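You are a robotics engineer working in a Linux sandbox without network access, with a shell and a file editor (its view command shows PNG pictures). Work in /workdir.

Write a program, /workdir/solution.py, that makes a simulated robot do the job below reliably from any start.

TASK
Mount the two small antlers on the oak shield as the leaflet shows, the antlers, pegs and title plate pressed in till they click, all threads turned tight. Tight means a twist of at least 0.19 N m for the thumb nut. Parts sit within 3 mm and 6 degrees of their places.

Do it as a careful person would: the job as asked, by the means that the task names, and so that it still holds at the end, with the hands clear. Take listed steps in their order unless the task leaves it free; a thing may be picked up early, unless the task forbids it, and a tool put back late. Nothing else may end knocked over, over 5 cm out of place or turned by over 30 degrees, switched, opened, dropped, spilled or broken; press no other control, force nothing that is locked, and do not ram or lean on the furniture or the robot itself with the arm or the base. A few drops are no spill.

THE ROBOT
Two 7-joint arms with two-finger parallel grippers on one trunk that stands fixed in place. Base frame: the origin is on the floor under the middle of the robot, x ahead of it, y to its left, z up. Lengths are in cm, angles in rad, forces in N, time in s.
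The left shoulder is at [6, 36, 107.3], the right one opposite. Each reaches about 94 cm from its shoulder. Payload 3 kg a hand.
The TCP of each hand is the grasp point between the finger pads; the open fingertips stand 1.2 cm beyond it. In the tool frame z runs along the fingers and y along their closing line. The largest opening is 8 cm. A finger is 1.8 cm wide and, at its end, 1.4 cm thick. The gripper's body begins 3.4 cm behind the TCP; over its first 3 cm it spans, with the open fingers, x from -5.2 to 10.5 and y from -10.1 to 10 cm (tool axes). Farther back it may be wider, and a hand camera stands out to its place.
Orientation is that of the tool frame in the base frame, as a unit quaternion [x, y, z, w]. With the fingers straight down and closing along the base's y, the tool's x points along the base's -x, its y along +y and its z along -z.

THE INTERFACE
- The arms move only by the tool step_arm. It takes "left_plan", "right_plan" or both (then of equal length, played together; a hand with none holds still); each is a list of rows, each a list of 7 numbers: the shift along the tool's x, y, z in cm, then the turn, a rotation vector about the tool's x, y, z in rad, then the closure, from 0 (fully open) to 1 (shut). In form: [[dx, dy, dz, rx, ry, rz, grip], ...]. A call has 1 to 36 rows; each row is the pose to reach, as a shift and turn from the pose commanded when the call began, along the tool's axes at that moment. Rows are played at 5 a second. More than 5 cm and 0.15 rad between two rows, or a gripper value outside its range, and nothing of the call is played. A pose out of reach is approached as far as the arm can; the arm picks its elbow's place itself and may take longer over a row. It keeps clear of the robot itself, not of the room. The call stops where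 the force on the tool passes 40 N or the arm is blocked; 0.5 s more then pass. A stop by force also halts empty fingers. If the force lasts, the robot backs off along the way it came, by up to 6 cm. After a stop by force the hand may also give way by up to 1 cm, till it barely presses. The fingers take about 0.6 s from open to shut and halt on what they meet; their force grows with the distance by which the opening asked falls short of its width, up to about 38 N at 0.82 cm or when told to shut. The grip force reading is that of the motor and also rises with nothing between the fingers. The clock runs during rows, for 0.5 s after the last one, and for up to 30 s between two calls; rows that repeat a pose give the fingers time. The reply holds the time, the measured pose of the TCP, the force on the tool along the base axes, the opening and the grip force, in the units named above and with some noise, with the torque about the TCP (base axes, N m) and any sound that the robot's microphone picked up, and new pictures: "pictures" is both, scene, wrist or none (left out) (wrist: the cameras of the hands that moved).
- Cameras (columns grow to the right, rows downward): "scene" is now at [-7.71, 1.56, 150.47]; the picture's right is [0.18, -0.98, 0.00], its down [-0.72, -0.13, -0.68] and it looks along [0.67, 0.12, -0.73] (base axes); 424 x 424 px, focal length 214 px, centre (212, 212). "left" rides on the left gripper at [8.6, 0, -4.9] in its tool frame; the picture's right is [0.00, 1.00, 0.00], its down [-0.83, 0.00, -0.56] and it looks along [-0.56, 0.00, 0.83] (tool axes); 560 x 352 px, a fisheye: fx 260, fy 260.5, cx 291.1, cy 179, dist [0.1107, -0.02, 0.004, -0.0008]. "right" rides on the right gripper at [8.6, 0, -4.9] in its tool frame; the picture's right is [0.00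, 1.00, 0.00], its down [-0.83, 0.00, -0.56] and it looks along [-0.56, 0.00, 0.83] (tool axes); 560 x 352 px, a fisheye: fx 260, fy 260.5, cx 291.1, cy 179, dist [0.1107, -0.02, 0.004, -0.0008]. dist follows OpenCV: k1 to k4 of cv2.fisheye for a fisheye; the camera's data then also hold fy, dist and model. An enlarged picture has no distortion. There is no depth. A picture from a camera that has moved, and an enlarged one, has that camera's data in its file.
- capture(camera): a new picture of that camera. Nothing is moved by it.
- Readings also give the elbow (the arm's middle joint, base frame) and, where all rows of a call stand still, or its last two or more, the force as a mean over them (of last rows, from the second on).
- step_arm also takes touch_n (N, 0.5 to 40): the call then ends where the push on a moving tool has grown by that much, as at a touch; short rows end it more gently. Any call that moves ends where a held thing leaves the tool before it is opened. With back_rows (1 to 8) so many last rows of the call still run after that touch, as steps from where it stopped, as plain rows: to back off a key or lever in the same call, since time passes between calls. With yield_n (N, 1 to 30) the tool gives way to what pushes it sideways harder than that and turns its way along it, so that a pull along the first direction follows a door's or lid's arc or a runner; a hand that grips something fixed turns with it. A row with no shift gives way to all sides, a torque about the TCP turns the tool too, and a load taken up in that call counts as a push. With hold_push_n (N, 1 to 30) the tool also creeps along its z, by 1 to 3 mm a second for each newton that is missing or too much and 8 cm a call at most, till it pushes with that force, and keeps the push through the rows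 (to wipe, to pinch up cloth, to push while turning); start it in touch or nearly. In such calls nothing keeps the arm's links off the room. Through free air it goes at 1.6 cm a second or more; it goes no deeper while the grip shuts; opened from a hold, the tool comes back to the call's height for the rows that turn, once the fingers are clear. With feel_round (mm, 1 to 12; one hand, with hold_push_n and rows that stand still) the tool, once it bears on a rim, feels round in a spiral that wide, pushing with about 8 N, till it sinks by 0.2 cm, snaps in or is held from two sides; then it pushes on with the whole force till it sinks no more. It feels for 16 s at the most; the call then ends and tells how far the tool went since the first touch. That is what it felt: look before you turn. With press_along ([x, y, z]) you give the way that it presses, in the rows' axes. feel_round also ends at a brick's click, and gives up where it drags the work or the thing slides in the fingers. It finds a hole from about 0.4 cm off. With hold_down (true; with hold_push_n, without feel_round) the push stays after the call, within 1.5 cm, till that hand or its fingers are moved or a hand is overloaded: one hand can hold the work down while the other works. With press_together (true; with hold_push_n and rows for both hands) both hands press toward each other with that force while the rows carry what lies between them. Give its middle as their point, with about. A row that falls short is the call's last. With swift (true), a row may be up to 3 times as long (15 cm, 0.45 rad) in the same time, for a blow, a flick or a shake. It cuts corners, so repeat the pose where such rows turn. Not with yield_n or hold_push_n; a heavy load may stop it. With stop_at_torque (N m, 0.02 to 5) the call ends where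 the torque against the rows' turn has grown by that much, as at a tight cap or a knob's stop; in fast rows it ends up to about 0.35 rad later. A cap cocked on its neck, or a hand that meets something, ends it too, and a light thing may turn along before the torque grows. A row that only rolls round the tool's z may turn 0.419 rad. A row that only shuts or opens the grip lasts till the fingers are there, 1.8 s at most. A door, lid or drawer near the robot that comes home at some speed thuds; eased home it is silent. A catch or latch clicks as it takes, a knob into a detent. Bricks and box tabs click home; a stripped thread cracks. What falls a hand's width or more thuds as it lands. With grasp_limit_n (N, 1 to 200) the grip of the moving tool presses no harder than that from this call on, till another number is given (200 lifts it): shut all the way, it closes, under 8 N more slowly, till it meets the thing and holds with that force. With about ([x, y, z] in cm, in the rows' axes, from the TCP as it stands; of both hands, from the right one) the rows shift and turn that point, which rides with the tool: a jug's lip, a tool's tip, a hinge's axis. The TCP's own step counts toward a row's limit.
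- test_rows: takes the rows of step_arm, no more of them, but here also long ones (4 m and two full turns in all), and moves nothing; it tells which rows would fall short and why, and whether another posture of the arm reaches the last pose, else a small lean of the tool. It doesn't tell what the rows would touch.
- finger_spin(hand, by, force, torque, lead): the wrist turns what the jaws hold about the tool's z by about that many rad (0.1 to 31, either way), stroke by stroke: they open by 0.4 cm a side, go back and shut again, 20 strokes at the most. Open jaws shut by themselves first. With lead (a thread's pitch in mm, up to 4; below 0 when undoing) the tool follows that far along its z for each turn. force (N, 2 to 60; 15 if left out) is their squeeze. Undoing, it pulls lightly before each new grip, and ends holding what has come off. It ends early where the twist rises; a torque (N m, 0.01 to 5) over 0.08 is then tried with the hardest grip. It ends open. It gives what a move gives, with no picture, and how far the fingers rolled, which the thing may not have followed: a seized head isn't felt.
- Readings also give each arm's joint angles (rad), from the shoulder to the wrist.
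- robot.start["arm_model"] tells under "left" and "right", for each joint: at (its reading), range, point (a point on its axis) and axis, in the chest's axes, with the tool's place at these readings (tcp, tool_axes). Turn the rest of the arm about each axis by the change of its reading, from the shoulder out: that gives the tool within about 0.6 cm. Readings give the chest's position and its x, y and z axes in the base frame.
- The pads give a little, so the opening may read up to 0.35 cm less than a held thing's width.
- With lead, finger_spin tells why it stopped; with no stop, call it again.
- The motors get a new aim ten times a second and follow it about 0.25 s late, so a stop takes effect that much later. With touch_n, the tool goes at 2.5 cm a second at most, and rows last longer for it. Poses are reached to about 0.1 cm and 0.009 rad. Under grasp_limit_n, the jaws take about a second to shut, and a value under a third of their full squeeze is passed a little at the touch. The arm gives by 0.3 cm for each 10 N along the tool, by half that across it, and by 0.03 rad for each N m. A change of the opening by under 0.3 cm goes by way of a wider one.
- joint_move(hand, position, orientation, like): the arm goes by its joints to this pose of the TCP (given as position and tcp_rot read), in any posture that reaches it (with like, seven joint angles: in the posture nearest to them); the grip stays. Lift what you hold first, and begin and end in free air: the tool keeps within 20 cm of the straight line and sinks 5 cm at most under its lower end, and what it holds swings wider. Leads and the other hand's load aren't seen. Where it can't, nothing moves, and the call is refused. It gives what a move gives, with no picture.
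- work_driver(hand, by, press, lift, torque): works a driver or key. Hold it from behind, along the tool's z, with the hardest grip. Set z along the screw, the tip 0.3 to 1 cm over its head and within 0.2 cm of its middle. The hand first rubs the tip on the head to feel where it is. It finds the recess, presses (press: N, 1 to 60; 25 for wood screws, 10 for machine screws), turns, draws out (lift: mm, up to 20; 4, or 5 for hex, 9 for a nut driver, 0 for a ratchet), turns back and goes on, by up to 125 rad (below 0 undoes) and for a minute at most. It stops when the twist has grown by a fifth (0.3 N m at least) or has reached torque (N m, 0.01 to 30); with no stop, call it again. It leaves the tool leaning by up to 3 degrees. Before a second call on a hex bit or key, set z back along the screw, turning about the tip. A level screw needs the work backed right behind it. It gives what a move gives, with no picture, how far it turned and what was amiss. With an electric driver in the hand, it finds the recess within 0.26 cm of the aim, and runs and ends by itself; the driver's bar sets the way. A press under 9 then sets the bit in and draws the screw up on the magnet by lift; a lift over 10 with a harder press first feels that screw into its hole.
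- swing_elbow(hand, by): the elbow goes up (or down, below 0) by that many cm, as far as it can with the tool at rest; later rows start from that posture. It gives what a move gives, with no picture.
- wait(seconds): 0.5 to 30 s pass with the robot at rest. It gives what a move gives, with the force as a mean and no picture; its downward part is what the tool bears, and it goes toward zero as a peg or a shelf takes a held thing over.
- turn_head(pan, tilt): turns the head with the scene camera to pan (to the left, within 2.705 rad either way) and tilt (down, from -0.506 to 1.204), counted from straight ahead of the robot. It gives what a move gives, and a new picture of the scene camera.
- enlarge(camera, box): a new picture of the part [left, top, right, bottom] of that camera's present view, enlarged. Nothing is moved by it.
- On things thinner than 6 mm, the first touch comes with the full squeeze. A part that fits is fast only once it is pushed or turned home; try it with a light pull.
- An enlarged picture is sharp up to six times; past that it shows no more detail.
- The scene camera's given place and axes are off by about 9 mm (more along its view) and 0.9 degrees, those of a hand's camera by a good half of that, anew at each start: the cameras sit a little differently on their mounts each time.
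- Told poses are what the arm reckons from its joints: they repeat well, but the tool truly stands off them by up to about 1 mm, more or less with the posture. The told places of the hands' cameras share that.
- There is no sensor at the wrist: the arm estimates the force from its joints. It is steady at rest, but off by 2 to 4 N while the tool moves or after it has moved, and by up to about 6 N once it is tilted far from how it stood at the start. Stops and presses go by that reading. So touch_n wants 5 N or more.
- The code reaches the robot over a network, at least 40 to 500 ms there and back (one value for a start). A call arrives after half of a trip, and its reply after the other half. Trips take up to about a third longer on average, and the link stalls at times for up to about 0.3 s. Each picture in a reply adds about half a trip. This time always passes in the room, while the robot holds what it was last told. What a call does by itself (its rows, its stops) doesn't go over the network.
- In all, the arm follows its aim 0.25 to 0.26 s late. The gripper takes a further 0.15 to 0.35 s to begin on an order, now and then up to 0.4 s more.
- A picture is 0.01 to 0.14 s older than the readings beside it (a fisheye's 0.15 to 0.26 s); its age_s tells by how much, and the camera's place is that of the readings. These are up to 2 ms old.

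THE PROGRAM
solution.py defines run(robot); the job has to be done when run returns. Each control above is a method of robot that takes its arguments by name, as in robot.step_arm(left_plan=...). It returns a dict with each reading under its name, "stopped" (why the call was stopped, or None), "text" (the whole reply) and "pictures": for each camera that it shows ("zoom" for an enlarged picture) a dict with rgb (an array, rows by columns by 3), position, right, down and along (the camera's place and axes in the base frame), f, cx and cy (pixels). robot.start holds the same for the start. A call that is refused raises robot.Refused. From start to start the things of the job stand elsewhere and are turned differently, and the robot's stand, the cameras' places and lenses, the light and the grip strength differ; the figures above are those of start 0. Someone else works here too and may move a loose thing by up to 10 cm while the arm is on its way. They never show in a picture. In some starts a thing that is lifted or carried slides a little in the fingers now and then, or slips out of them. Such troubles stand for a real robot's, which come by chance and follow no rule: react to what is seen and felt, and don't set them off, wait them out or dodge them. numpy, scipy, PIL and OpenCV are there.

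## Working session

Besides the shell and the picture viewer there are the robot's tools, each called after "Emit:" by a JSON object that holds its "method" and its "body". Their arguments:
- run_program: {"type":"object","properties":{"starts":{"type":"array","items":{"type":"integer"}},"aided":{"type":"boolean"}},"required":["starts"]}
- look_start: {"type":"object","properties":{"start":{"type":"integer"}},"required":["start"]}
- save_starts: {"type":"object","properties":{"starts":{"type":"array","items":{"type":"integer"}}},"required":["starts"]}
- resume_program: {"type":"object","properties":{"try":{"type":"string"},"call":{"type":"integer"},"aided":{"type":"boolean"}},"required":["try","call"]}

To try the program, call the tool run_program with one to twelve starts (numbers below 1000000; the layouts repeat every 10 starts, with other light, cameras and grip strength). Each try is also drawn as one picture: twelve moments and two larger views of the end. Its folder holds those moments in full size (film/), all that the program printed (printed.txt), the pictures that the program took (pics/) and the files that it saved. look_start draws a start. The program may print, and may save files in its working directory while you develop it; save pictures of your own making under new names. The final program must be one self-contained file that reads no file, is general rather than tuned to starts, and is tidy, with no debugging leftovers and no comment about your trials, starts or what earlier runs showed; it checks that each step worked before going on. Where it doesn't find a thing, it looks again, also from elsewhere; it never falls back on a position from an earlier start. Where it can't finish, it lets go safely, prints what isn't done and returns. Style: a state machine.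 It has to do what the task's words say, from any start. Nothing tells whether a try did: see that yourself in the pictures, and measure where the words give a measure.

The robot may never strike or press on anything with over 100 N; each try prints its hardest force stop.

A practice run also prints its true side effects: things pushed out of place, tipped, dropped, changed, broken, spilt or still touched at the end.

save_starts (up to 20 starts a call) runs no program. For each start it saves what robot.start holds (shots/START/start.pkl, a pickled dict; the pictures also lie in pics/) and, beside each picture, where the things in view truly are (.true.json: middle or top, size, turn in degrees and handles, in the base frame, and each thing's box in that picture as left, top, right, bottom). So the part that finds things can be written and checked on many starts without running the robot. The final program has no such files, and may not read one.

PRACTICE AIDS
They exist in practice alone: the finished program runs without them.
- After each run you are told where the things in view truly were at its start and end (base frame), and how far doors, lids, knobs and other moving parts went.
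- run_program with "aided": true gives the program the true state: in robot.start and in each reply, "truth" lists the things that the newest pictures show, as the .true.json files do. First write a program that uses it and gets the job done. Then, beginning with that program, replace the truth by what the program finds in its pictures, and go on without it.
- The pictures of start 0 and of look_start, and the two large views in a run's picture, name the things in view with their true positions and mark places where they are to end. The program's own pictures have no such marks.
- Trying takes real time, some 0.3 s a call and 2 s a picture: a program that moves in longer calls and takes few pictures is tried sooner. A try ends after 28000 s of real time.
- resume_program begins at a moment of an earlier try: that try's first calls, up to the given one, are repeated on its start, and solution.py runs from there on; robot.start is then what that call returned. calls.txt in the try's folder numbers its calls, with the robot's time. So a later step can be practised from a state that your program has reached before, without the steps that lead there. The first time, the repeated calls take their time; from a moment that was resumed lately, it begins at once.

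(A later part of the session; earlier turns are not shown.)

Emit:
{"method": "run_program", "body": {"starts": [40,42,43,45,46,49], "aided": true}}

```text
start 40: the program ran to its end; ended at 922 s after 418 calls; force stops 0; side effects: none; picture: runs/029_start40/film.png
truly, at the start (base frame, cm): oak shield middle [70.2, 26.6, 77.5], turned 88.0 degrees; backing pad middle [61.8, 58.6, 75.8], turned -95.0 degrees; walnut block middle [78.9, 53.0, 75.7], turned -88.0 degrees; leather cover middle [70.8, 57.9, 75.8], turned -95.0 degrees; thick washer middle [64.1, 8.4, 76.5], turned -179.0 degrees; thick washer middle [64.2, 2.6, 76.5], turned -179.0 degrees; brass collar middle [64.3, -4.1, 76.6], turned -179.0 degrees; brass collar middle [64.4, -10.9, 76.6], turned -179.0 degrees; thumb nut middle [86.4, 33.6, 74.8], turned 99.0 degrees; thumb nut middle [89.4, 14.2, 74.8], turned -11.0 degrees; forked antler middle [91.3, 53.3, 74.9], turned -172.0 degrees; three-point antler middle [87.3, -5.3, 74.8], turned -8.0 degrees; title plate middle [58.5, -7.2, 74.8], turned -83.0 degrees; hanging peg middle [79.0, 8.6, 76.9], turned -63.0 degrees; hanging peg middle [56.9, 9.5, 76.9], turned -14.0 degrees; hanging peg middle [76.8, -10.3, 76.9], turned -6.0 degrees
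truly, at the end (base frame, cm): oak shield middle [70.2, 26.6, 77.5], turned 88.0 degrees; backing pad middle [64.7, 26.7, 76.2], turned -92.0 degrees; walnut block middle [64.7, 26.7, 78.2], turned 88.0 degrees; leather cover middle [67.9, 39.6, 75.9], turned -61.0 degrees; thick washer middle [64.6, 24.5, 80.2], turned -180.0 degrees; thick washer middle [64.5, 4.9, 76.5], turned 177.0 degrees; brass collar middle [64.6, 16.5, 76.6], turned -164.0 degrees; brass collar middle [64.7, 20.2, 79.2], turned -169.0 degrees; thumb nut middle [71.8, 25.2, 76.8], turned 63.0 degrees; thumb nut middle [77.4, 26.7, 76.8], turned 139.0 degrees; forked antler middle [83.7, 43.1, 77.2], turned 73.0 degrees; three-point antler middle [84.9, -0.6, 77.0], turned 153.0 degrees; title plate middle [56.2, -13.2, 74.7], turned -81.0 degrees; hanging peg middle [81.3, 14.9, 75.1], turned 20.0 degrees; hanging peg middle [58.3, 10.2, 76.9], turned -14.0 degrees; hanging peg middle [74.4, 13.0, 75.1], turned -158.0 degrees
mount ('pad', 'block')
417 end.finish all parts are mounted
real 786 pics 147

start 42: the program ran to its end; ended at 914 s after 423 calls; force stops 0; side effects: none; picture: runs/029_start42/film.png
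truly, at the start (base frame, cm): oak shield middle [71.6, 24.2, 77.5], turned -85.0 degrees; backing pad middle [62.4, 57.0, 75.8], turned -94.0 degrees; walnut block middle [79.4, 61.0, 75.7], turned 90.0 degrees; leather cover middle [71.4, 56.5, 75.8], turned -94.0 degrees; thick washer middle [62.7, 5.4, 76.5], turned -179.0 degrees; thick washer middle [62.7, -0.4, 76.5], turned -179.0 degrees; brass collar middle [62.8, -7.1, 76.6], turned -179.0 degrees; brass collar middle [62.9, -13.9, 76.6], turned -179.0 degrees; thumb nut middle [54.8, 28.0, 74.8], turned -35.0 degrees; thumb nut middle [56.3, 6.1, 74.8], turned -26.0 degrees; forked antler middle [91.3, 53.3, 74.9], turned -172.0 degrees; three-point antler middle [87.3, -5.3, 74.8], turned -8.0 degrees; title plate middle [74.0, -12.3, 74.8], turned 111.0 degrees; hanging peg middle [56.3, -2.8, 76.9], turned -50.0 degrees; hanging peg middle [90.2, 9.6, 76.9], turned 150.0 degrees; hanging peg middle [74.7, 3.2, 76.9], turned 133.0 degrees
truly, at the end (base frame, cm): oak shield middle [71.6, 24.2, 77.5], turned -85.0 degrees; backing pad middle [77.0, 24.7, 76.2], turned -85.0 degrees; walnut block middle [77.0, 24.6, 78.2], turned -85.0 degrees; leather cover middle [73.0, 45.6, 75.1], turned -106.0 degrees; thick washer middle [67.8, 15.2, 76.2], turned -174.0 degrees; thick washer middle [65.9, 3.8, 75.8], turned -175.0 degrees; brass collar middle [73.7, 15.5, 76.6], turned -169.0 degrees; brass collar middle [69.2, 4.9, 75.9], turned -166.0 degrees; thumb nut middle [62.0, 28.9, 76.8], turned -28.0 degrees; thumb nut middle [56.3, 6.2, 74.8], turned -26.0 degrees; forked antler middle [82.2, 46.6, 77.0], turned 156.0 degrees; three-point antler middle [88.3, -5.3, 77.0], turned 109.0 degrees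; title plate middle [74.0, -1.3, 74.8], turned -60.0 degrees; hanging peg middle [56.8, 8.9, 75.1], turned -69.0 degrees; hanging peg middle [90.2, 9.5, 76.9], turned 150.0 degrees; hanging peg middle [64.2, 23.4, 77.1], turned -159.0 degrees
mount ('pad', 'block')
422 end.finish all parts are mounted
real 817 pics 149

start 43: the program ran to its end; ended at 858 s after 425 calls; force stops 0; side effects: none; picture: runs/029_start43/film.png
truly, at the start (base frame, cm): oak shield middle [71.6, 29.3, 77.5], turned -92.0 degrees; backing pad middle [60.1, 55.2, 75.8], turned -81.0 degrees; walnut block middle [78.2, 61.0, 75.7], turned 86.0 degrees; leather cover middle [69.0, 56.6, 75.8], turned -81.0 degrees; thick washer middle [63.2, 7.9, 76.5], turned 177.0 degrees; thick washer middle [63.0, 2.1, 76.5], turned 177.0 degrees; brass collar middle [62.7, -4.6, 76.6], turned 177.0 degrees; brass collar middle [62.3, -11.3, 76.6], turned 177.0 degrees; thumb nut middle [75.9, -5.6, 74.8], turned -81.0 degrees; thumb nut middle [56.0, -7.3, 74.8], turned 151.0 degrees; forked antler middle [91.3, 53.3, 74.9], turned -172.0 degrees; three-point antler middle [87.3, -5.3, 74.8], turned -8.0 degrees; title plate middle [90.2, 13.7, 74.8], turned -47.0 degrees; hanging peg middle [62.9, 13.7, 76.9], turned -108.0 degrees; hanging peg middle [55.4, 23.3, 76.9], turned 119.0 degrees; hanging peg middle [76.4, 13.9, 76.9], turned 106.0 degrees
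truly, at the end (base frame, cm): oak shield middle [71.6, 29.3, 77.5], turned -92.0 degrees; backing pad middle [77.1, 29.1, 76.2], turned -92.0 degrees; walnut block middle [77.1, 29.1, 78.2], turned -92.0 degrees; leather cover middle [71.8, 47.0, 76.0], turned -85.0 degrees; thick washer middle [73.3, 19.5, 76.2], turned 163.0 degrees; thick washer middle [71.8, 31.6, 76.2], turned 43.0 degrees; brass collar middle [72.9, 16.9, 75.5], turned -155.0 degrees; brass collar middle [68.0, 5.2, 75.9], turned -166.0 degrees; thumb nut middle [76.6, 18.9, 76.8], turned -82.0 degrees; thumb nut middle [66.1, 13.0, 74.8], turned 143.0 degrees; forked antler middle [84.6, 48.6, 77.2], turned 159.0 degrees; three-point antler middle [90.6, -2.7, 77.0], turned 128.0 degrees; title plate middle [97.8, 31.8, 74.7], turned -87.0 degrees; hanging peg middle [63.2, 20.3, 76.9], turned -101.0 degrees; hanging peg middle [60.4, 28.3, 78.9], turned 124.0 degrees; hanging peg middle [67.2, 17.2, 75.1], turned 47.0 degrees
mount ('pad', 'block')
424 end.finish all parts are mounted
real 788 pics 149

start 45: the program ran to its end; ended at 870 s after 425 calls; force stops 0; side effects: none; picture: runs/029_start45/film.png
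truly, at the start (base frame, cm): oak shield middle [74.5, 17.2, 77.5], turned -90.0 degrees; backing pad middle [61.1, 41.2, 75.8], turned -89.0 degrees; walnut block middle [79.3, 44.6, 75.7], turned -92.0 degrees; leather cover middle [70.1, 41.3, 75.8], turned -89.0 degrees; thick washer middle [61.5, -1.2, 76.5], turned -176.0 degrees; thick washer middle [61.9, -7.0, 76.5], turned -176.0 degrees; brass collar middle [62.4, -13.7, 76.6], turned -176.0 degrees; brass collar middle [62.9, -20.5, 76.6], turned -176.0 degrees; thumb nut middle [55.2, -23.7, 74.8], turned 144.0 degrees; thumb nut middle [74.8, -10.2, 74.8], turned 87.0 degrees; forked antler middle [91.3, 43.3, 74.9], turned -172.0 degrees; three-point antler middle [87.3, -15.3, 74.8], turned -8.0 degrees; title plate middle [64.3, -27.1, 74.8], turned 175.0 degrees; hanging peg middle [57.2, 22.2, 76.9], turned -20.0 degrees; hanging peg middle [78.1, 0.3, 76.9], turned 86.0 degrees; hanging peg middle [82.5, -0.9, 76.9], turned -85.0 degrees
truly, at the end (base frame, cm): oak shield middle [74.5, 17.2, 77.5], turned -90.0 degrees; backing pad middle [80.0, 17.1, 76.2], turned -90.0 degrees; walnut block middle [80.1, 17.1, 78.2], turned -90.0 degrees; leather cover middle [75.4, 25.7, 76.5], turned -111.0 degrees; thick washer middle [63.3, 1.1, 75.8], turned -177.0 degrees; thick washer middle [69.3, 0.2, 75.8], turned -170.0 degrees; brass collar middle [75.3, 10.8, 76.6], turned -154.0 degrees; brass collar middle [75.5, 5.3, 75.6], turned -173.0 degrees; thumb nut middle [58.6, -27.2, 74.8], turned 140.0 degrees; thumb nut middle [76.2, -4.6, 74.8], turned 104.0 degrees; forked antler middle [90.0, 35.4, 77.5], turned 138.0 degrees; three-point antler middle [87.2, -15.4, 74.9], turned -11.0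 degrees; title plate middle [64.3, -27.1, 74.8], turned 175.0 degrees; hanging peg middle [64.6, 28.9, 75.1], turned 86.0 degrees; hanging peg middle [78.1, 0.3, 76.9], turned 86.0 degrees; hanging peg middle [67.7, 8.7, 77.1], turned 39.0 degrees
mount ('pad', 'block')
264 plate.pick pick: the hand is held up
273 plate.pick pick: the hand is held up
282 plate.pick pick: the hand is held up
319 peg.pick pick: the hand is held up
328 peg.pick pick: the hand is held up
337 peg.pick pick: the hand is held up
424 end.finish all parts are mounted
real 781 pics 138

start 46: the program ran to its end; ended at 880 s after 430 calls; force stops 0; side effects: none; picture: runs/029_start46/film.png
truly, at the start (base frame, cm): oak shield middle [73.2, 21.3, 77.5], turned -90.0 degrees; backing pad middle [59.6, 48.5, 75.8], turned -90.0 degrees; walnut block middle [77.0, 51.2, 75.7], turned -93.0 degrees; leather cover middle [68.6, 48.6, 75.8], turned -90.0 degrees; thick washer middle [63.1, 2.5, 76.5], turned 180.0 degrees; thick washer middle [63.1, -3.3, 76.5], turned 180.0 degrees; brass collar middle [63.1, -10.0, 76.6], turned 180.0 degrees; brass collar middle [63.1, -16.8, 76.6], turned 180.0 degrees; thumb nut middle [90.8, 25.2, 74.8], turned 147.0 degrees; thumb nut middle [76.3, 2.6, 74.8], turned -160.0 degrees; forked antler middle [91.3, 48.3, 74.9], turned -172.0 degrees; three-point antler middle [87.3, -10.3, 74.8], turned -8.0 degrees; title plate middle [68.9, -15.3, 75.6], turned -90.0 degrees; hanging peg middle [56.8, -12.9, 76.9], turned -85.0 degrees; hanging peg middle [57.6, -20.9, 76.9], turned 7.0 degrees; hanging peg middle [76.3, -13.4, 76.9], turned -139.0 degrees
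truly, at the end (base frame, cm): oak shield middle [73.1, 21.8, 77.5], turned -89.0 degrees; backing pad middle [78.6, 22.0, 76.2], turned -89.0 degrees; walnut block middle [78.6, 22.0, 78.2], turned -89.0 degrees; leather cover middle [74.0, 35.9, 75.7], turned -96.0 degrees; thick washer middle [67.7, 10.3, 74.2], turned -178.0 degrees; thick washer middle [71.9, 7.5, 74.2], turned -179.0 degrees; brass collar middle [72.4, 11.1, 76.3], turned -161.0 degrees; brass collar middle [68.0, -5.1, 75.9], turned -170.0 degrees; thumb nut middle [91.8, 13.3, 74.8], turned -128.0 degrees; thumb nut middle [75.9, 8.7, 74.8], turned 146.0 degrees; forked antler middle [90.5, 44.8, 77.0], turned 113.0 degrees; three-point antler middle [87.4, -10.6, 74.9], turned -9.0 degrees; title plate middle [73.4, -8.8, 74.8], turned -80.0 degrees; hanging peg middle [56.7, 9.3, 75.1], turned -38.0 degrees; hanging peg middle [66.7, -1.4, 76.7], turned 76.0 degrees; hanging peg middle [66.9, 8.9, 75.2], turned 150.0 degrees
mount ('pad', 'block')
429 end.finish all parts are mounted
real 781 pics 152

start 49: the program ran to its end; ended at 892 s after 421 calls; force stops 0; side effects: none; picture: runs/029_start49/film.png
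truly, at the start (base frame, cm): oak shield middle [79.9, 21.0, 77.5], turned 85.0 degrees; backing pad middle [60.3, 51.9, 75.8], turned -86.0 degrees; walnut block middle [77.9, 48.6, 75.7], turned -95.0 degrees; leather cover middle [69.3, 52.6, 75.8], turned -86.0 degrees; thick washer middle [63.1, 2.5, 76.5], turned 180.0 degrees; thick washer middle [63.1, -3.3, 76.5], turned 180.0 degrees; brass collar middle [63.1, -10.0, 76.6], turned 180.0 degrees; brass collar middle [63.1, -16.8, 76.6], turned 180.0 degrees; thumb nut middle [61.3, 20.6, 74.8], turned -47.0 degrees; thumb nut middle [74.9, -20.7, 74.8], turned 110.0 degrees; forked antler middle [91.3, 48.3, 74.9], turned -172.0 degrees; three-point antler middle [87.3, -10.3, 74.8], turned -8.0 degrees; title plate middle [56.5, -2.3, 74.8], turned 58.0 degrees; hanging peg middle [75.7, -12.7, 76.9], turned -30.0 degrees; hanging peg middle [56.3, 26.4, 76.9], turned -69.0 degrees; hanging peg middle [57.8, 13.3, 76.9], turned -48.0 degrees
truly, at the end (base frame, cm): oak shield middle [80.2, 21.0, 77.5], turned 85.0 degrees; backing pad middle [74.7, 21.5, 76.2], turned -95.0 degrees; walnut block middle [74.7, 21.6, 78.2], turned 84.0 degrees; leather cover middle [71.1, 28.9, 77.7], turned -103.0 degrees; thick washer middle [72.3, 11.2, 76.2], turned 152.0 degrees; thick washer middle [66.9, 11.1, 74.2], turned -29.0 degrees; brass collar middle [69.0, 11.9, 76.3], turned 164.0 degrees; brass collar middle [68.5, 1.6, 75.9], turned -160.0 degrees; thumb nut middle [70.1, 16.6, 76.8], turned -99.0 degrees; thumb nut middle [75.5, -12.2, 74.8], turned -163.0 degrees; forked antler middle [95.5, 46.8, 77.0], turned 39.0 degrees; three-point antler middle [71.1, 7.8, 77.9], turned 13.0 degrees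; title plate middle [74.8, 7.6, 76.1], turned 146.0 degrees; hanging peg middle [77.1, -8.4, 75.3], turned -13.0 degrees; hanging peg middle [80.8, 29.1, 77.1], turned -48.0 degrees; hanging peg middle [68.9, 15.0, 77.2], turned -92.0 degrees
mount ('pad', 'block')
['stopped', 'text', 'every row is in reach', 'truth', 'pictures'] None every row is in reach
['stopped', 'text', 'truth', 'pictures'] None left hand would fall short: row 2 (row 2: the arm is stretched; short by 36.9 cm and 0.0 rad; no clear posture reaches the last pose from here)
['stopped', 'text', 'truth', 'pictures'] None left hand would fall short: row 2 (row 2: joint 2, 7 at its end (1 is at the shoulder); short by 0.2 cm and 1.239 rad; another posture of the arm reaches the last pose)
417 end.finish all parts are mounted
real 813 pics 147
```

```bash
cd /workdir; ls; ls dev; wc -l dev/s*.py; ls runs | tail -20
```

```text
dev
dev_bak1
dev_bak2
pics
runs
shots
solution.py
start0
tab.py
ba1.py
ba2.out
ba2.pkl
ba2.py
ba2s.out
ba2s.pkl
basin_f.pkl
basin_t.pkl
c1.py
c2.py
c3.py
c4.py
cal13.pkl
cal7.pkl
cal7.py
cal7b.py
cal7c.py
col.pkl
dbg.py
e1.py
e10.py
e11.py
e12.py
e2.py
e3.py
e4.py
e5.py
e6.py
e7.py
e8.py
e9.py
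ed.py
lg.py
lib0.py
lm.py
lz.py
m1.py
m2.py
m3.py
m4.py
m5.py
m6.py
m7.py
m8.py
maps.py
mk.py
mk.sh
mont.py
off.py
p1.py
p2.py
p3.py
p4.py
p5.py
pr.py
s1_base.py
s2_shapes.py
s2b_kit.py
s3_vision.py
s3b_scan.py
s4_arm.py
s5_plan.py
s6_bench.py
s7_job.py
t1.py
t10.py
t11.py
t12.py
t13.py
t14.py
t15.py
t16.py
t17.py
t18.py
t19.py
t2.py
t20.py
t21.py
t3.py
t4.py
t5.py
t6.py
t7.py
t8.py
t9.py
ten.pkl
text.pkl
u1.py
u2.py
u3.py
u4.py
u5.py
u6.py
u7.py
x1.py
x2.py
x3.py
x4.py
x5.py
x6.py
xlib.py
    89 dev/s1_base.py
   206 dev/s2_shapes.py
   186 dev/s2b_kit.py
   319 dev/s3_vision.py
   100 dev/s3b_scan.py
   147 dev/s4_arm.py
   428 dev/s5_plan.py
   252 dev/s6_bench.py
   502 dev/s7_job.py
  2229 total
024_start23
025_start21
025_start24
025_start26
026_start22
026_start23
026_start27
026_start28
027_start30
027_start31
027_start32
027_start33
027_start34
028_start34
029_start40
029_start42
029_start43
029_start45
029_start46
029_start49
```

```bash
cd /workdir/dev; cat s7_job.py
```

```text
# ---------------------------------------------------------------- the job

SNUG = 0.25         # N m; a nut needs 0.19
TIGHT = 0.5         # N m; more than the hardest grip passes on, as the wrist reads twists only roughly
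TRIES = 20          # plans for each part

# How far a held thing is looked for along and about the tool's axes, and how far off it is expected to be
FLAT_HOLD = (0.2, 0.1, 0.1, 0.0, 0.04, 0.0), (0.3, 0.08, 0.1, 0.02, 0.1, 0.02)
FLAT_SLIP = (1.2, 0.0, 1.2, 0.0, 0.5, 0.0), (1.2, 0.3, 0.4, 0.08, 0.4, 0.08)
BENT_HOLD = (0.1, 0.1, 0.1, 0.04, 0.08, 0.04), (0.1, 0.08, 0.1, 0.04, 0.06, 0.04)
BENT_SLIP = (0.5, 0.0, 0.5, 0.12, 0.45, 0.12), (0.3, 0.1, 0.3, 0.1, 0.4, 0.1)


class Job:
    """The state machine. Each state is a method that gives the next state, or None at the end."""

    def __init__(self, robot):
        self.robot, self.bench = robot, Bench(robot)
        self.steps = [(kind, seat) for kind, part in PARTS.items() for seat in part.seats]
        self.tries = 0
        self.surveyed = False
        self.thing = self.plan = None
        self.arm = self.bench.arms[0]
        self.taken = None           # the tool's pose in the held thing's frame, as it was grasped or last slid
        self.seen = False           # whether the last picture showed how the held thing sits
        self.failed = None          # the state in which something went wrong since the last grasp
        self.retried = False        # whether the held thing has had a second try

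    def run(self):
        state = self.survey
        while state:
            try:
                state = state()
            except (Trouble, self.robot.Refused) as trouble:
                print(f'{state.__name__}: {trouble}')
                self.failed, self.tries = state, self.tries + 1
                state = None if state == self.finish else self.recover if self.tries < TRIES else self.finish

    @property
    def part(self):
        return PARTS[self.steps[0][0]]

    @property
    def seat(self):
        return self.bench.shield.pose @ self.steps[0][1]

    def height(self):
        return (self.thing.pose - self.seat)[2, 3]

    def astray(self, thing, seat):
        """How far the thing's lower end is from standing straight over the seat."""
        return thing.shape.apart(thing.pose, shifted(seat, (thing.pose - seat)[2, 3] * UP), 0.7)

    def seated(self, thing):
        """Whether the thing is on or in its seat, if perhaps not all the way."""
        return self.astray(thing, self.seat) < 0.6 and (thing.pose - self.seat)[2, 3] < self.part.entry - 0.2

    # deciding

    def survey(self):
        self.bench.survey(0.5 * self.tries)
        self.surveyed, self.tries = True, 0
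        return self.choose

    def find_missing(self):
        """Looks for all that is missing, and tells whether the next step can be taken."""
        bench = self.bench
        for thing in [bench.shield] + bench.loose():
            if not thing.known and thing is not self.arm.load and not bench.search(thing):
                print(f'the {thing.kind} is nowhere to be seen')
                if thing is bench.shield or thing.kind == self.steps[0][0]:
                    return False
        return True

    def choose(self):
        bench = self.bench
        if not self.steps or self.tries >= TRIES or not self.find_missing():
            return self.finish
        kind = self.steps[0][0]
        screwing = any(kind == 'nut' for kind, _ in self.steps)
        if overreach(bench.arms[0], bench.shield.pose).max() > (0.6 if screwing else 3.0):
            return self.draw
        things = [thing for thing in bench.loose() if thing.kind == kind]
        for thing in things:
            if self.seated(thing) and (self.failed != self.check or self.part.ending == 'screw' or self.arm.clicked):
                self.thing = thing
                return self.check
        for thing in things:
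            bench.study(thing)
        plans = [(self.route(thing), thing) for thing in things]
        if any(plan for plan, _ in plans):
            self.plan, self.thing = min((pair for pair in plans if pair[0]), key=lambda pair: pair[0].cost)
            return self.pick
        self.tries += 1
        for thing in things:
            others = [other for other in bench.loose() if other.known and other is not thing]
            for other in sorted(others, key=lambda other: norm(other.middle - thing.middle) - other.shape.radius)[:2]:
                if self.route(thing, other) and self.plan_aside(other, [(other.shape, other.pose)]):
                    return self.pick
        self.thing = things[0]
        raise Trouble(f'no hand can bring the {kind} to its place')

    def route(self, thing, *absent, held=None):
        """A plan for the next step of the thing toward its seat, as if the things absent were not there."""
        bench = self.bench
        return plan_part(bench.arms, bench.room(thing, *absent), bench.table, thing.kind, thing.pose, self.seat, held)

    def plan_aside(self, thing, barred):
        """Plans to move a thing to a free spot outside the (shape, pose) pairs barred; tells whether it can be."""
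        bench = self.bench
        picks = first_holds(bench.arms, bench.room(thing), thing.kind, thing.pose, False)
        room = Room(bench.covers() + barred, bench.table[1, 0])
        self.thing, self.plan = thing, plan_down(picks, room, bench.table, thing.kind, thing.pose)
        return self.plan is not None

    def draw(self):
        """Draws the shield nearer by a stud, so that an upright hand reaches the nuts."""
        bench, shield = self.bench, self.bench.shield
        arm = self.arm = bench.arms[0]
        self.tries += 1
        stud, shift, way = plan_draw(arm, shield.pose, bench.room(shield, *bench.mounted(), *bench.loose()),
                                     bench.room(shield, *bench.mounted()))
        swept = [(shield.shape, T) for T in way[::-2]]
        for thing in bench.loose():
            if thing.known and Room(swept, np.inf).lift(apply(thing.pose, thing.shape.body) * [1, 1, 0] + TABLE * UP, 1.0) > 0.1:
                if self.plan_aside(thing, swept):
                    return self.pick
        nuts = [part for part in bench.mounted() if part.kind == 'nut' and norm(part.seat[:2, 3] - stud[:2]) < 1]
        places = [(stud, level(line, 0)[0], 2.4 if nuts else 0.6, (0.0, 0.4, 0.8), 0.0) for line in circle(1, n=24)[:12]]
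        ends = [Options(arm, bench.room(shield, *nuts), [T], pinches(shield.shape, places), 2.0)
                for T in (shield.pose, shifted(shield.pose, shift))]
        ends[0].costs += ends[1].costs
        cost, _, k = ends[0].best()
        if not np.isfinite(cost):
            raise Trouble('the shield is out of reach')
        self.thing, grasps = shield, ends[0].grasps
        if self.reach_for(grasps.poses[k], grasps.widths[k] + 2.0):
            arm.jaws(0.0, 30)
            arm.go(shifted(arm.pose, shift), pace=0.4, touch_n=15)
            bench.put(shield, way[-1])
            self.let_go(arm, grasps.widths[k] + 2.0)
            shield.known = bench.locate(shield, arm.look())
        return self.choose

    # fetching

    def reach_for(self, grasp, opening):
        """Brings the open fingers round the thing, looking on the way; tells whether it lay where it was thought to."""
        bench, arm, thing, planned = self.bench, self.arm, self.thing, self.thing.pose
        arm.aim_jaws(opening)
        bench.travel(arm, backed(planned @ grasp, 9.0))
        for back in (3.5, 0.0, None):
            view, others = arm.look(), [other for other in bench.loose() if other.known]
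            thing.known = bench.locate(thing, view)
            if thing.known and back and not self.tries:
                bench.recheck(view, thing)
            turned = thing.known and thing.read(view)
            if turned or gap(planned @ grasp, thing.pose @ grasp)[0] > 0.6 or not all(
                    other.known for other in (thing, *others)):
                arm.go(backed(planned @ grasp, 9.0))
                self.tries += 1
                return False
            if back is not None or gap(arm.pose, thing.pose @ grasp)[0] > 0.12:
                self.creep(arm, backed(thing.pose @ grasp, back or 0.0), 0.3 if back else 0.08)
        return True

    def creep(self, arm, goal, within):
        """Moves the hand a short way through free air, and stops at a touch."""
        for _ in range(3):
            arm.go(goal, pace=0.5, touch_n=8)
            if gap(arm.pose, goal)[0] < within:
                return
        if gap(arm.pose, goal)[0] > 0.3:
            raise Trouble('the hand is held up')

    def pick(self):
        thing, plan = self.thing, self.plan
        arm = self.arm = plan.arm
        options = Options(arm, self.bench.room(thing), holdable(thing.shape, thing.pose),
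                          Grasps([plan.grasp], [plan.width], [0]))
        thing.pose = options.poses[options.best()[1]]
        if not self.reach_for(plan.grasp, plan.width + SPARE):
            return self.choose
        self.close_on(arm, thing.pose, plan)
        self.failed, self.retried = None, False
        return self.onward()

    def close_on(self, arm, T, plan):
        """Shuts the arm's fingers on the thing, which stands at T, and goes over to that plan."""
        thing = self.thing
        arm.jaws(0.0, PARTS[thing.kind].squeeze)
        if not -0.55 < arm.width - plan.width < 0.35:
            raise Trouble(f'the fingers did not close on the {thing.kind} as they should')
        off = (inv(arm.pose) @ T @ plan.grasp)[1, 3]
        arm.hold(thing, shifted(T, -off * arm.pose[:3, 1]))
        self.arm, self.plan, self.taken, self.seen, arm.clicked = arm, plan, arm.grasp, True, False

    @property
    def hold(self):
        return self.arm, Grasps([self.arm.grasp], [self.plan.width], [0])

    def onward(self):
        """The state in which the plan goes on, once the thing is in the hand."""
        return self.hand_over if self.plan.then else self.insert if self.plan.spot is None else self.set_down

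    def carry(self, goal):
        """Brings the held thing to the pose goal, and gives a picture by which its place in the hand is known."""
        self.bench.travel(self.arm, goal @ self.arm.grasp)
        return self.eye_load()

    def eye_load(self):
        """Measures how the thing sits between the fingers, where it may have slid; gives the picture."""
        arm, thing, view = self.arm, self.thing, self.arm.look()
        if not arm.load or arm.width < self.plan.width - 0.8:
            arm.load = None
            raise Trouble(f'the {thing.kind} has left the hand')
        view.load, pivot, taken = (), backed(arm.pose, -0.55), arm.pose @ inv(self.taken)
        bent = 'antler' in thing.kind
        best = self.bench.match(thing, taken, [view], *(BENT_HOLD if bent else FLAT_HOLD), 0.1, pivot)
        if bent or best.match < 0.7:
            wide = self.bench.match(thing, taken, [view], *(BENT_SLIP if bent else FLAT_SLIP), 0.12, pivot)
            if wide.match > best.match + (0.1 if bent else 0.15):
                best, self.taken = wide, inv(wide.pose) @ arm.pose
        self.seen = best.match > (GOOD if bent else 0.45)
        if self.seen:
            thing.pose = best.pose
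            if thing.read(view) or not bent or best.match > 0.9 and best.seen > 0.5:
                self.taken = inv(thing.pose) @ arm.pose
            arm.hold(thing, thing.pose)
        view.load = [(thing.shape, inv(arm.grasp))]
        return view

    def let_go(self, arm, opening, back=9.0):
        arm.load = None
        arm.jaws(opening)
        arm.go(backed(arm.pose, 2.0), backed(arm.pose, back), pace=1.5)

    def hand_over(self):
        """Holds the thing out to the other hand, which looks at it, takes it and goes on."""
        bench, giver, thing, plan, then = self.bench, self.arm, self.thing, self.plan, self.plan.then
        taker, self.tries = then.arm, self.tries + 1
        bench.travel(giver, plan.spot @ plan.grasp)
        self.eye_load()
        T = min(thing.shape.alike(thing.pose), key=lambda T: gap(T, plan.spot)[1])
        if not self.seen or not hands_clear((inv(T) @ giver.pose, plan.width), (then.grasp, then.width)):
            raise Trouble(f'the other hand cannot get at the {thing.kind}')
        taker.aim_jaws(then.width + SPARE)
        bench.cruise(taker, backed(T @ then.grasp, 14.0))
        try:
            for back in (7.0, 3.0):
                self.creep(taker, backed(T @ then.grasp, back), 0.3)
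                best = bench.match(thing, T, [taker.look()], [0.3, 0.3, 0.3, 0, 0, 0], [0.2] * 3 + [0.03] * 3, 0.12)
                T = best.pose if best.match > GOOD else T
            self.creep(taker, T @ then.grasp, 0.08)
            self.close_on(taker, T, then)
        except Trouble:
            self.let_go(taker, then.width + SPARE, 14.0)
            raise
        self.let_go(giver, plan.width + SPARE, 14.0)
        return self.go_on

    def go_on(self):
        """Plans anew for a thing that is in the hand."""
        self.eye_load()
        plan = self.seen and self.thing.kind == self.steps[0][0] and self.route(self.thing, held=self.hold)
        if not plan:
            raise Trouble(f'as it is held, the {self.thing.kind} gets no nearer to its place')
        self.plan = plan
        return self.onward()

    def set_down(self):
        """Lays the held thing on a free spot of the table, for a new grasp."""
        arm, thing, spot = self.arm, self.thing, self.plan.spot
        self.bench.recheck(self.carry(shifted(spot, (2.5 if self.seen else 2.5 + thing.shape.radius) * UP)), thing)
        if gap(thing.pose, spot)[1] > 2.5:
            spot = spot @ flat(0, 0, 0, np.pi)
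        hand = spot @ arm.grasp
        if self.seen:
            arm.settle(shifted(hand, 1.0 * UP))
        arm.go(shifted(hand, -0.3 * UP), pace=0.15, touch_n=5)
        thing.pose = spot
        self.let_go(arm, self.plan.width + 0.7)
        thing.known = self.bench.locate(thing, arm.look())
        self.tries += 1
        return self.choose

    # mounting

    def seating(self, loyalty):
        """The held part's pose in its seat that suits the hand, and how high over it the fingers must stop."""
        thing, seat = self.thing, self.seat
        if not thing.shape.turns:
            seat = frame(seat[:3, 3], swing(thing.pose[:3, 2], UP) @ thing.pose[:3, :3])
        options = Options(self.arm, self.bench.room(), seatings(thing.kind, seat), self.hold[1], 0.7, self.part.drop + 0.25)
        options.costs += [[loyalty * gap(T, thing.pose)[1]] for T in options.poses]
        cost, i, _ = options.best()
        if not np.isfinite(cost):
            raise Trouble(f'as it is held, the {thing.kind} does not go to its place')
        return options.poses[i], min(options.lifts[i, 0], self.part.drop)

    def see_shield(self, view):
        """Measures the shield anew, and tells whether the view showed it; if not, it is looked for."""
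        if self.bench.locate(self.bench.shield, view):
            return True
        if not self.bench.search(self.bench.shield):
            raise Trouble('the shield is nowhere to be seen')
        return False

    def line_up(self, view):
        """Brings the held part just over its seat; gives that seat and the height at which to let go."""
        arm, thing = self.arm, self.thing
        for _ in range(6):
            if not self.seen:
                raise Trouble(f'the {thing.kind} is not in the hand as it was')
            seat, lift = self.seating(2.0 * self.see_shield(view))
            over = shifted(seat, (self.part.entry + 0.45) * UP)
            shift, turn = gap(thing.pose, over)
            if shift > 2.0 or turn > 0.25:
                view = self.carry(shifted(over, 0.5 * UP))
                continue
            near = self.astray(thing, seat) < 0.4
            arm.settle(over @ arm.grasp)
            if near:
                return seat, lift
            view = self.eye_load()
        raise Trouble(f'the {thing.kind} cannot be brought over its place')

    def lower(self, lift):
        """Lowers the part to lift over its seat, feeling for the way if it bears on the rim."""
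        arm, felt = self.arm, False
        for _ in range(3):
            if arm.clicked or not arm.load or self.height() < lift + 0.12:
                return
            if arm.go(shifted(arm.pose, (lift - self.height()) * UP), pace=0.25, touch_n=6)['stopped'] and arm.load:
                if self.height() > self.part.entry - 0.35 and not felt:
                    arm.feel(8.0, 3.0)
                    felt = True
                elif self.part.ending == 'click':
                    return

    def insert(self):
        arm, part, thing = self.arm, self.part, self.thing
        view = self.carry(shifted(self.seating(0.0)[0], (part.entry + 1.0) * UP))
        for _ in range(4):
            seat, lift = self.line_up(view)
            for stage in [part.entry - 0.9, lift] if part.entry > 3 else [lift]:
                self.lower(stage)
                if arm.clicked:
                    return self.release
                self.bench.locate(self.bench.shield, self.eye_load())
                limit = part.entry - 0.35 if part.ending == 'click' else stage + 0.35
                if self.height() > limit or self.astray(thing, frame(self.seat[:3, 3], seat[:3, :3])) > 0.6:
                    break
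            else:
                return self.push_home if part.ending == 'click' else self.release
            arm.go(shifted(arm.pose, max(part.entry + 1.0 - self.height(), 0.7) * UP), pace=1.0)
            view = self.eye_load()
        raise Trouble(f'the {thing.kind} does not go into its place')

    def push_home(self):
        """Pushes harder and harder, with a slight rocking, till the part clicks."""
        arm = self.arm
        for force, sway in ((10, 0.0), (16, 0.0), (16, 0.15), (24, 0.15), (30, 0.0)):
            if arm.load and not arm.clicked:
                arm.push(force, sway)
        if arm.load and not arm.clicked and not self.part.top:
            raise Trouble(f'the {self.thing.kind} does not click')
        return self.release

    def release(self):
        self.let_go(self.arm, self.plan.width + 0.7)
        return self.check

    def misfit(self):
        """How far over its seat the part is at its highest, or None if it is not on the way to it."""
        bench, thing, arm = self.bench, self.thing, self.arm
        near = [arm.look()] if gap(arm.pose, self.seat)[0] < 18 else []
        for view in chain(near, bench.circle_round(arm, self.seat[:3, 3], 20.0, (1.5, -1.5, 0.0))):
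            if self.see_shield(view):
                seat = min(thing.shape.alike(self.seat), key=lambda T: gap(T, thing.pose)[1])
                fits = [bench.match(thing, shifted(seat, up * UP), [view], [0, 0, up, 0, tilt, 0],
                                    [0.06, 0.06, 0.5, 0.03, 0.05, 0.02], 0.1, shifted(seat, up * UP))
                        for up, tilt in ((0, 0), (self.part.entry / 2, 0.1))]
                best = fits[1] if fits[1].match > fits[0].match + 0.06 else fits[0]
                if best.match > 0.5:
                    thing.pose = best.pose
                    thing.read(view)
                    if thing.kind in READERS and gap(thing.pose, self.seat)[1] > 2:
                        return None
                    return (apply(best.pose, thing.shape.body) - apply(seat, thing.shape.body))[:, 2].max()
        return None

    def check(self):
        """Looks whether the part is in its seat, and presses on it with the fingertips if it stands proud."""
        part = self.part
        for presses in range(3):
            proud = self.misfit()
            if proud is None:
                raise Trouble(f'the {self.thing.kind} is not in its place')
            if part.ending == 'screw' and proud < 0.45:
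                return self.screw
            if proud < (0.35 if part.ending == 'rest' else 0.6 if self.arm.clicked else -np.inf):
                return self.done
            if presses < 2 and part.top:
                self.press(proud, 10 if part.ending == 'rest' else 25 + 8 * presses)
        raise Trouble(f'the {self.thing.kind} does not sit right')

    def press(self, proud, force):
        arm, (height, opening) = self.arm, self.part.top
        tips = [hand_pose(height * UP, yaw) @ twist([0, 0, 0, 0, lean, 0]) @ flat(np.clip(4 * lean, -0.8, 0.8), 0, -1.2)
                for yaw in np.arange(12) * np.pi / 6 for lean in np.arange(-0.6, 0.7, 0.15)]
        options = Options(arm, self.bench.room(self.thing), [self.seat],
                          Grasps(tips, [opening] * len(tips), [0] * len(tips)), 0.0)
        cost, _, k = options.best()
        if not np.isfinite(cost):
            raise Trouble(f'there is no room to press on the {self.thing.kind}')
        arm.jaws(opening)
        self.bench.travel(arm, shifted(options.hands[0, k], (proud + 1.0) * UP))
        arm.go(shifted(options.hands[0, k], -(0.3 + 0.04 * force) * UP), pace=0.15, touch_n=force)
        arm.go(backed(arm.pose, 9.0))
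        arm.jaws(5.0)

    def screw(self):
        """Spins the nut down with an upright hand, centred anew each time, and tightens it with the hardest grip."""
        bench, snug = self.bench, False
        arm = self.arm = bench.arms[0]
        for n in range(8):
            point = apply(self.seat, 1.4 * UP)
            hand = hand_pose(point, arm.bearing(point, -UP))
            arm.aim_jaws(3.6)
            if gap(arm.pose, hand)[0] > 1.5:
                self.thing.pose = self.seat
                bench.travel(arm, backed(hand, 3.0))
            if not self.see_shield(arm.look()):
                continue
            self.creep(arm, frame(apply(self.seat, 1.4 * UP), hand[:3, :3]), 0.08)
            if not snug:
                snug = arm.spin(15.0, 20 if n < 3 else 60, SNUG)
                continue
            arm.spin(2.0, 60, TIGHT)
            arm.go(backed(arm.pose, 9.0))
            proud = self.misfit()
            if proud is not None and proud < 0.2 - THREAD:
                return self.done
            snug = False
        raise Trouble('the nut does not come tight')

    def done(self):
        kind, seat = self.steps.pop(0)
        self.thing.seat = shifted(seat, -THREAD * UP) if kind == 'nut' else seat
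        self.thing.known = True
        self.bench.put(self.bench.shield, self.bench.shield.pose)
        self.thing, self.failed, self.tries, self.arm.clicked = None, None, 0, False
        return self.choose

    # when things go wrong

    def recover(self):
        """Tries again with what the hand still holds, or lays it down; else backs off and counts the thing as missing."""
        bench, arm, thing = self.bench, self.arm, self.thing
        if not self.surveyed:
            self.tries += 4
            return self.survey
        mounting = self.failed in (self.insert, self.push_home)
        if mounting and (arm.clicked or not arm.load and self.astray(thing, self.seat) < 1.0):
            return self.release
        if arm.load:
            self.find_missing()
            if self.seen and not self.retried and self.failed != self.go_on:
                self.retried = True
                return self.go_on
            plan = plan_down([self.hold], bench.room(), bench.table, thing.kind, thing.pose)
            if plan:
                self.plan = plan
                return self.set_down
            self.lay_down()
        else:
            self.let_go(arm, arm.width + 1.0)
        if thing:
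            thing.known = False
        return self.choose

    def lay_down(self):
        """Lowers the held thing where it is till it touches, and lets go."""
        arm = self.arm
        arm.go(shifted(arm.pose, (TABLE - arm.pose[2, 3]) * UP), pace=0.5, touch_n=6)
        self.let_go(arm, arm.width + 1.0)

    def finish(self):
        left = [kind for kind, _ in self.steps]
        print('not mounted: ' + ', '.join(left) if left else 'all parts are mounted')
        if self.arm.load:
            self.lay_down()
        for arm in self.bench.arms:
            self.bench.park(arm)
        return None


def run(robot):
    Job(robot).run()
```

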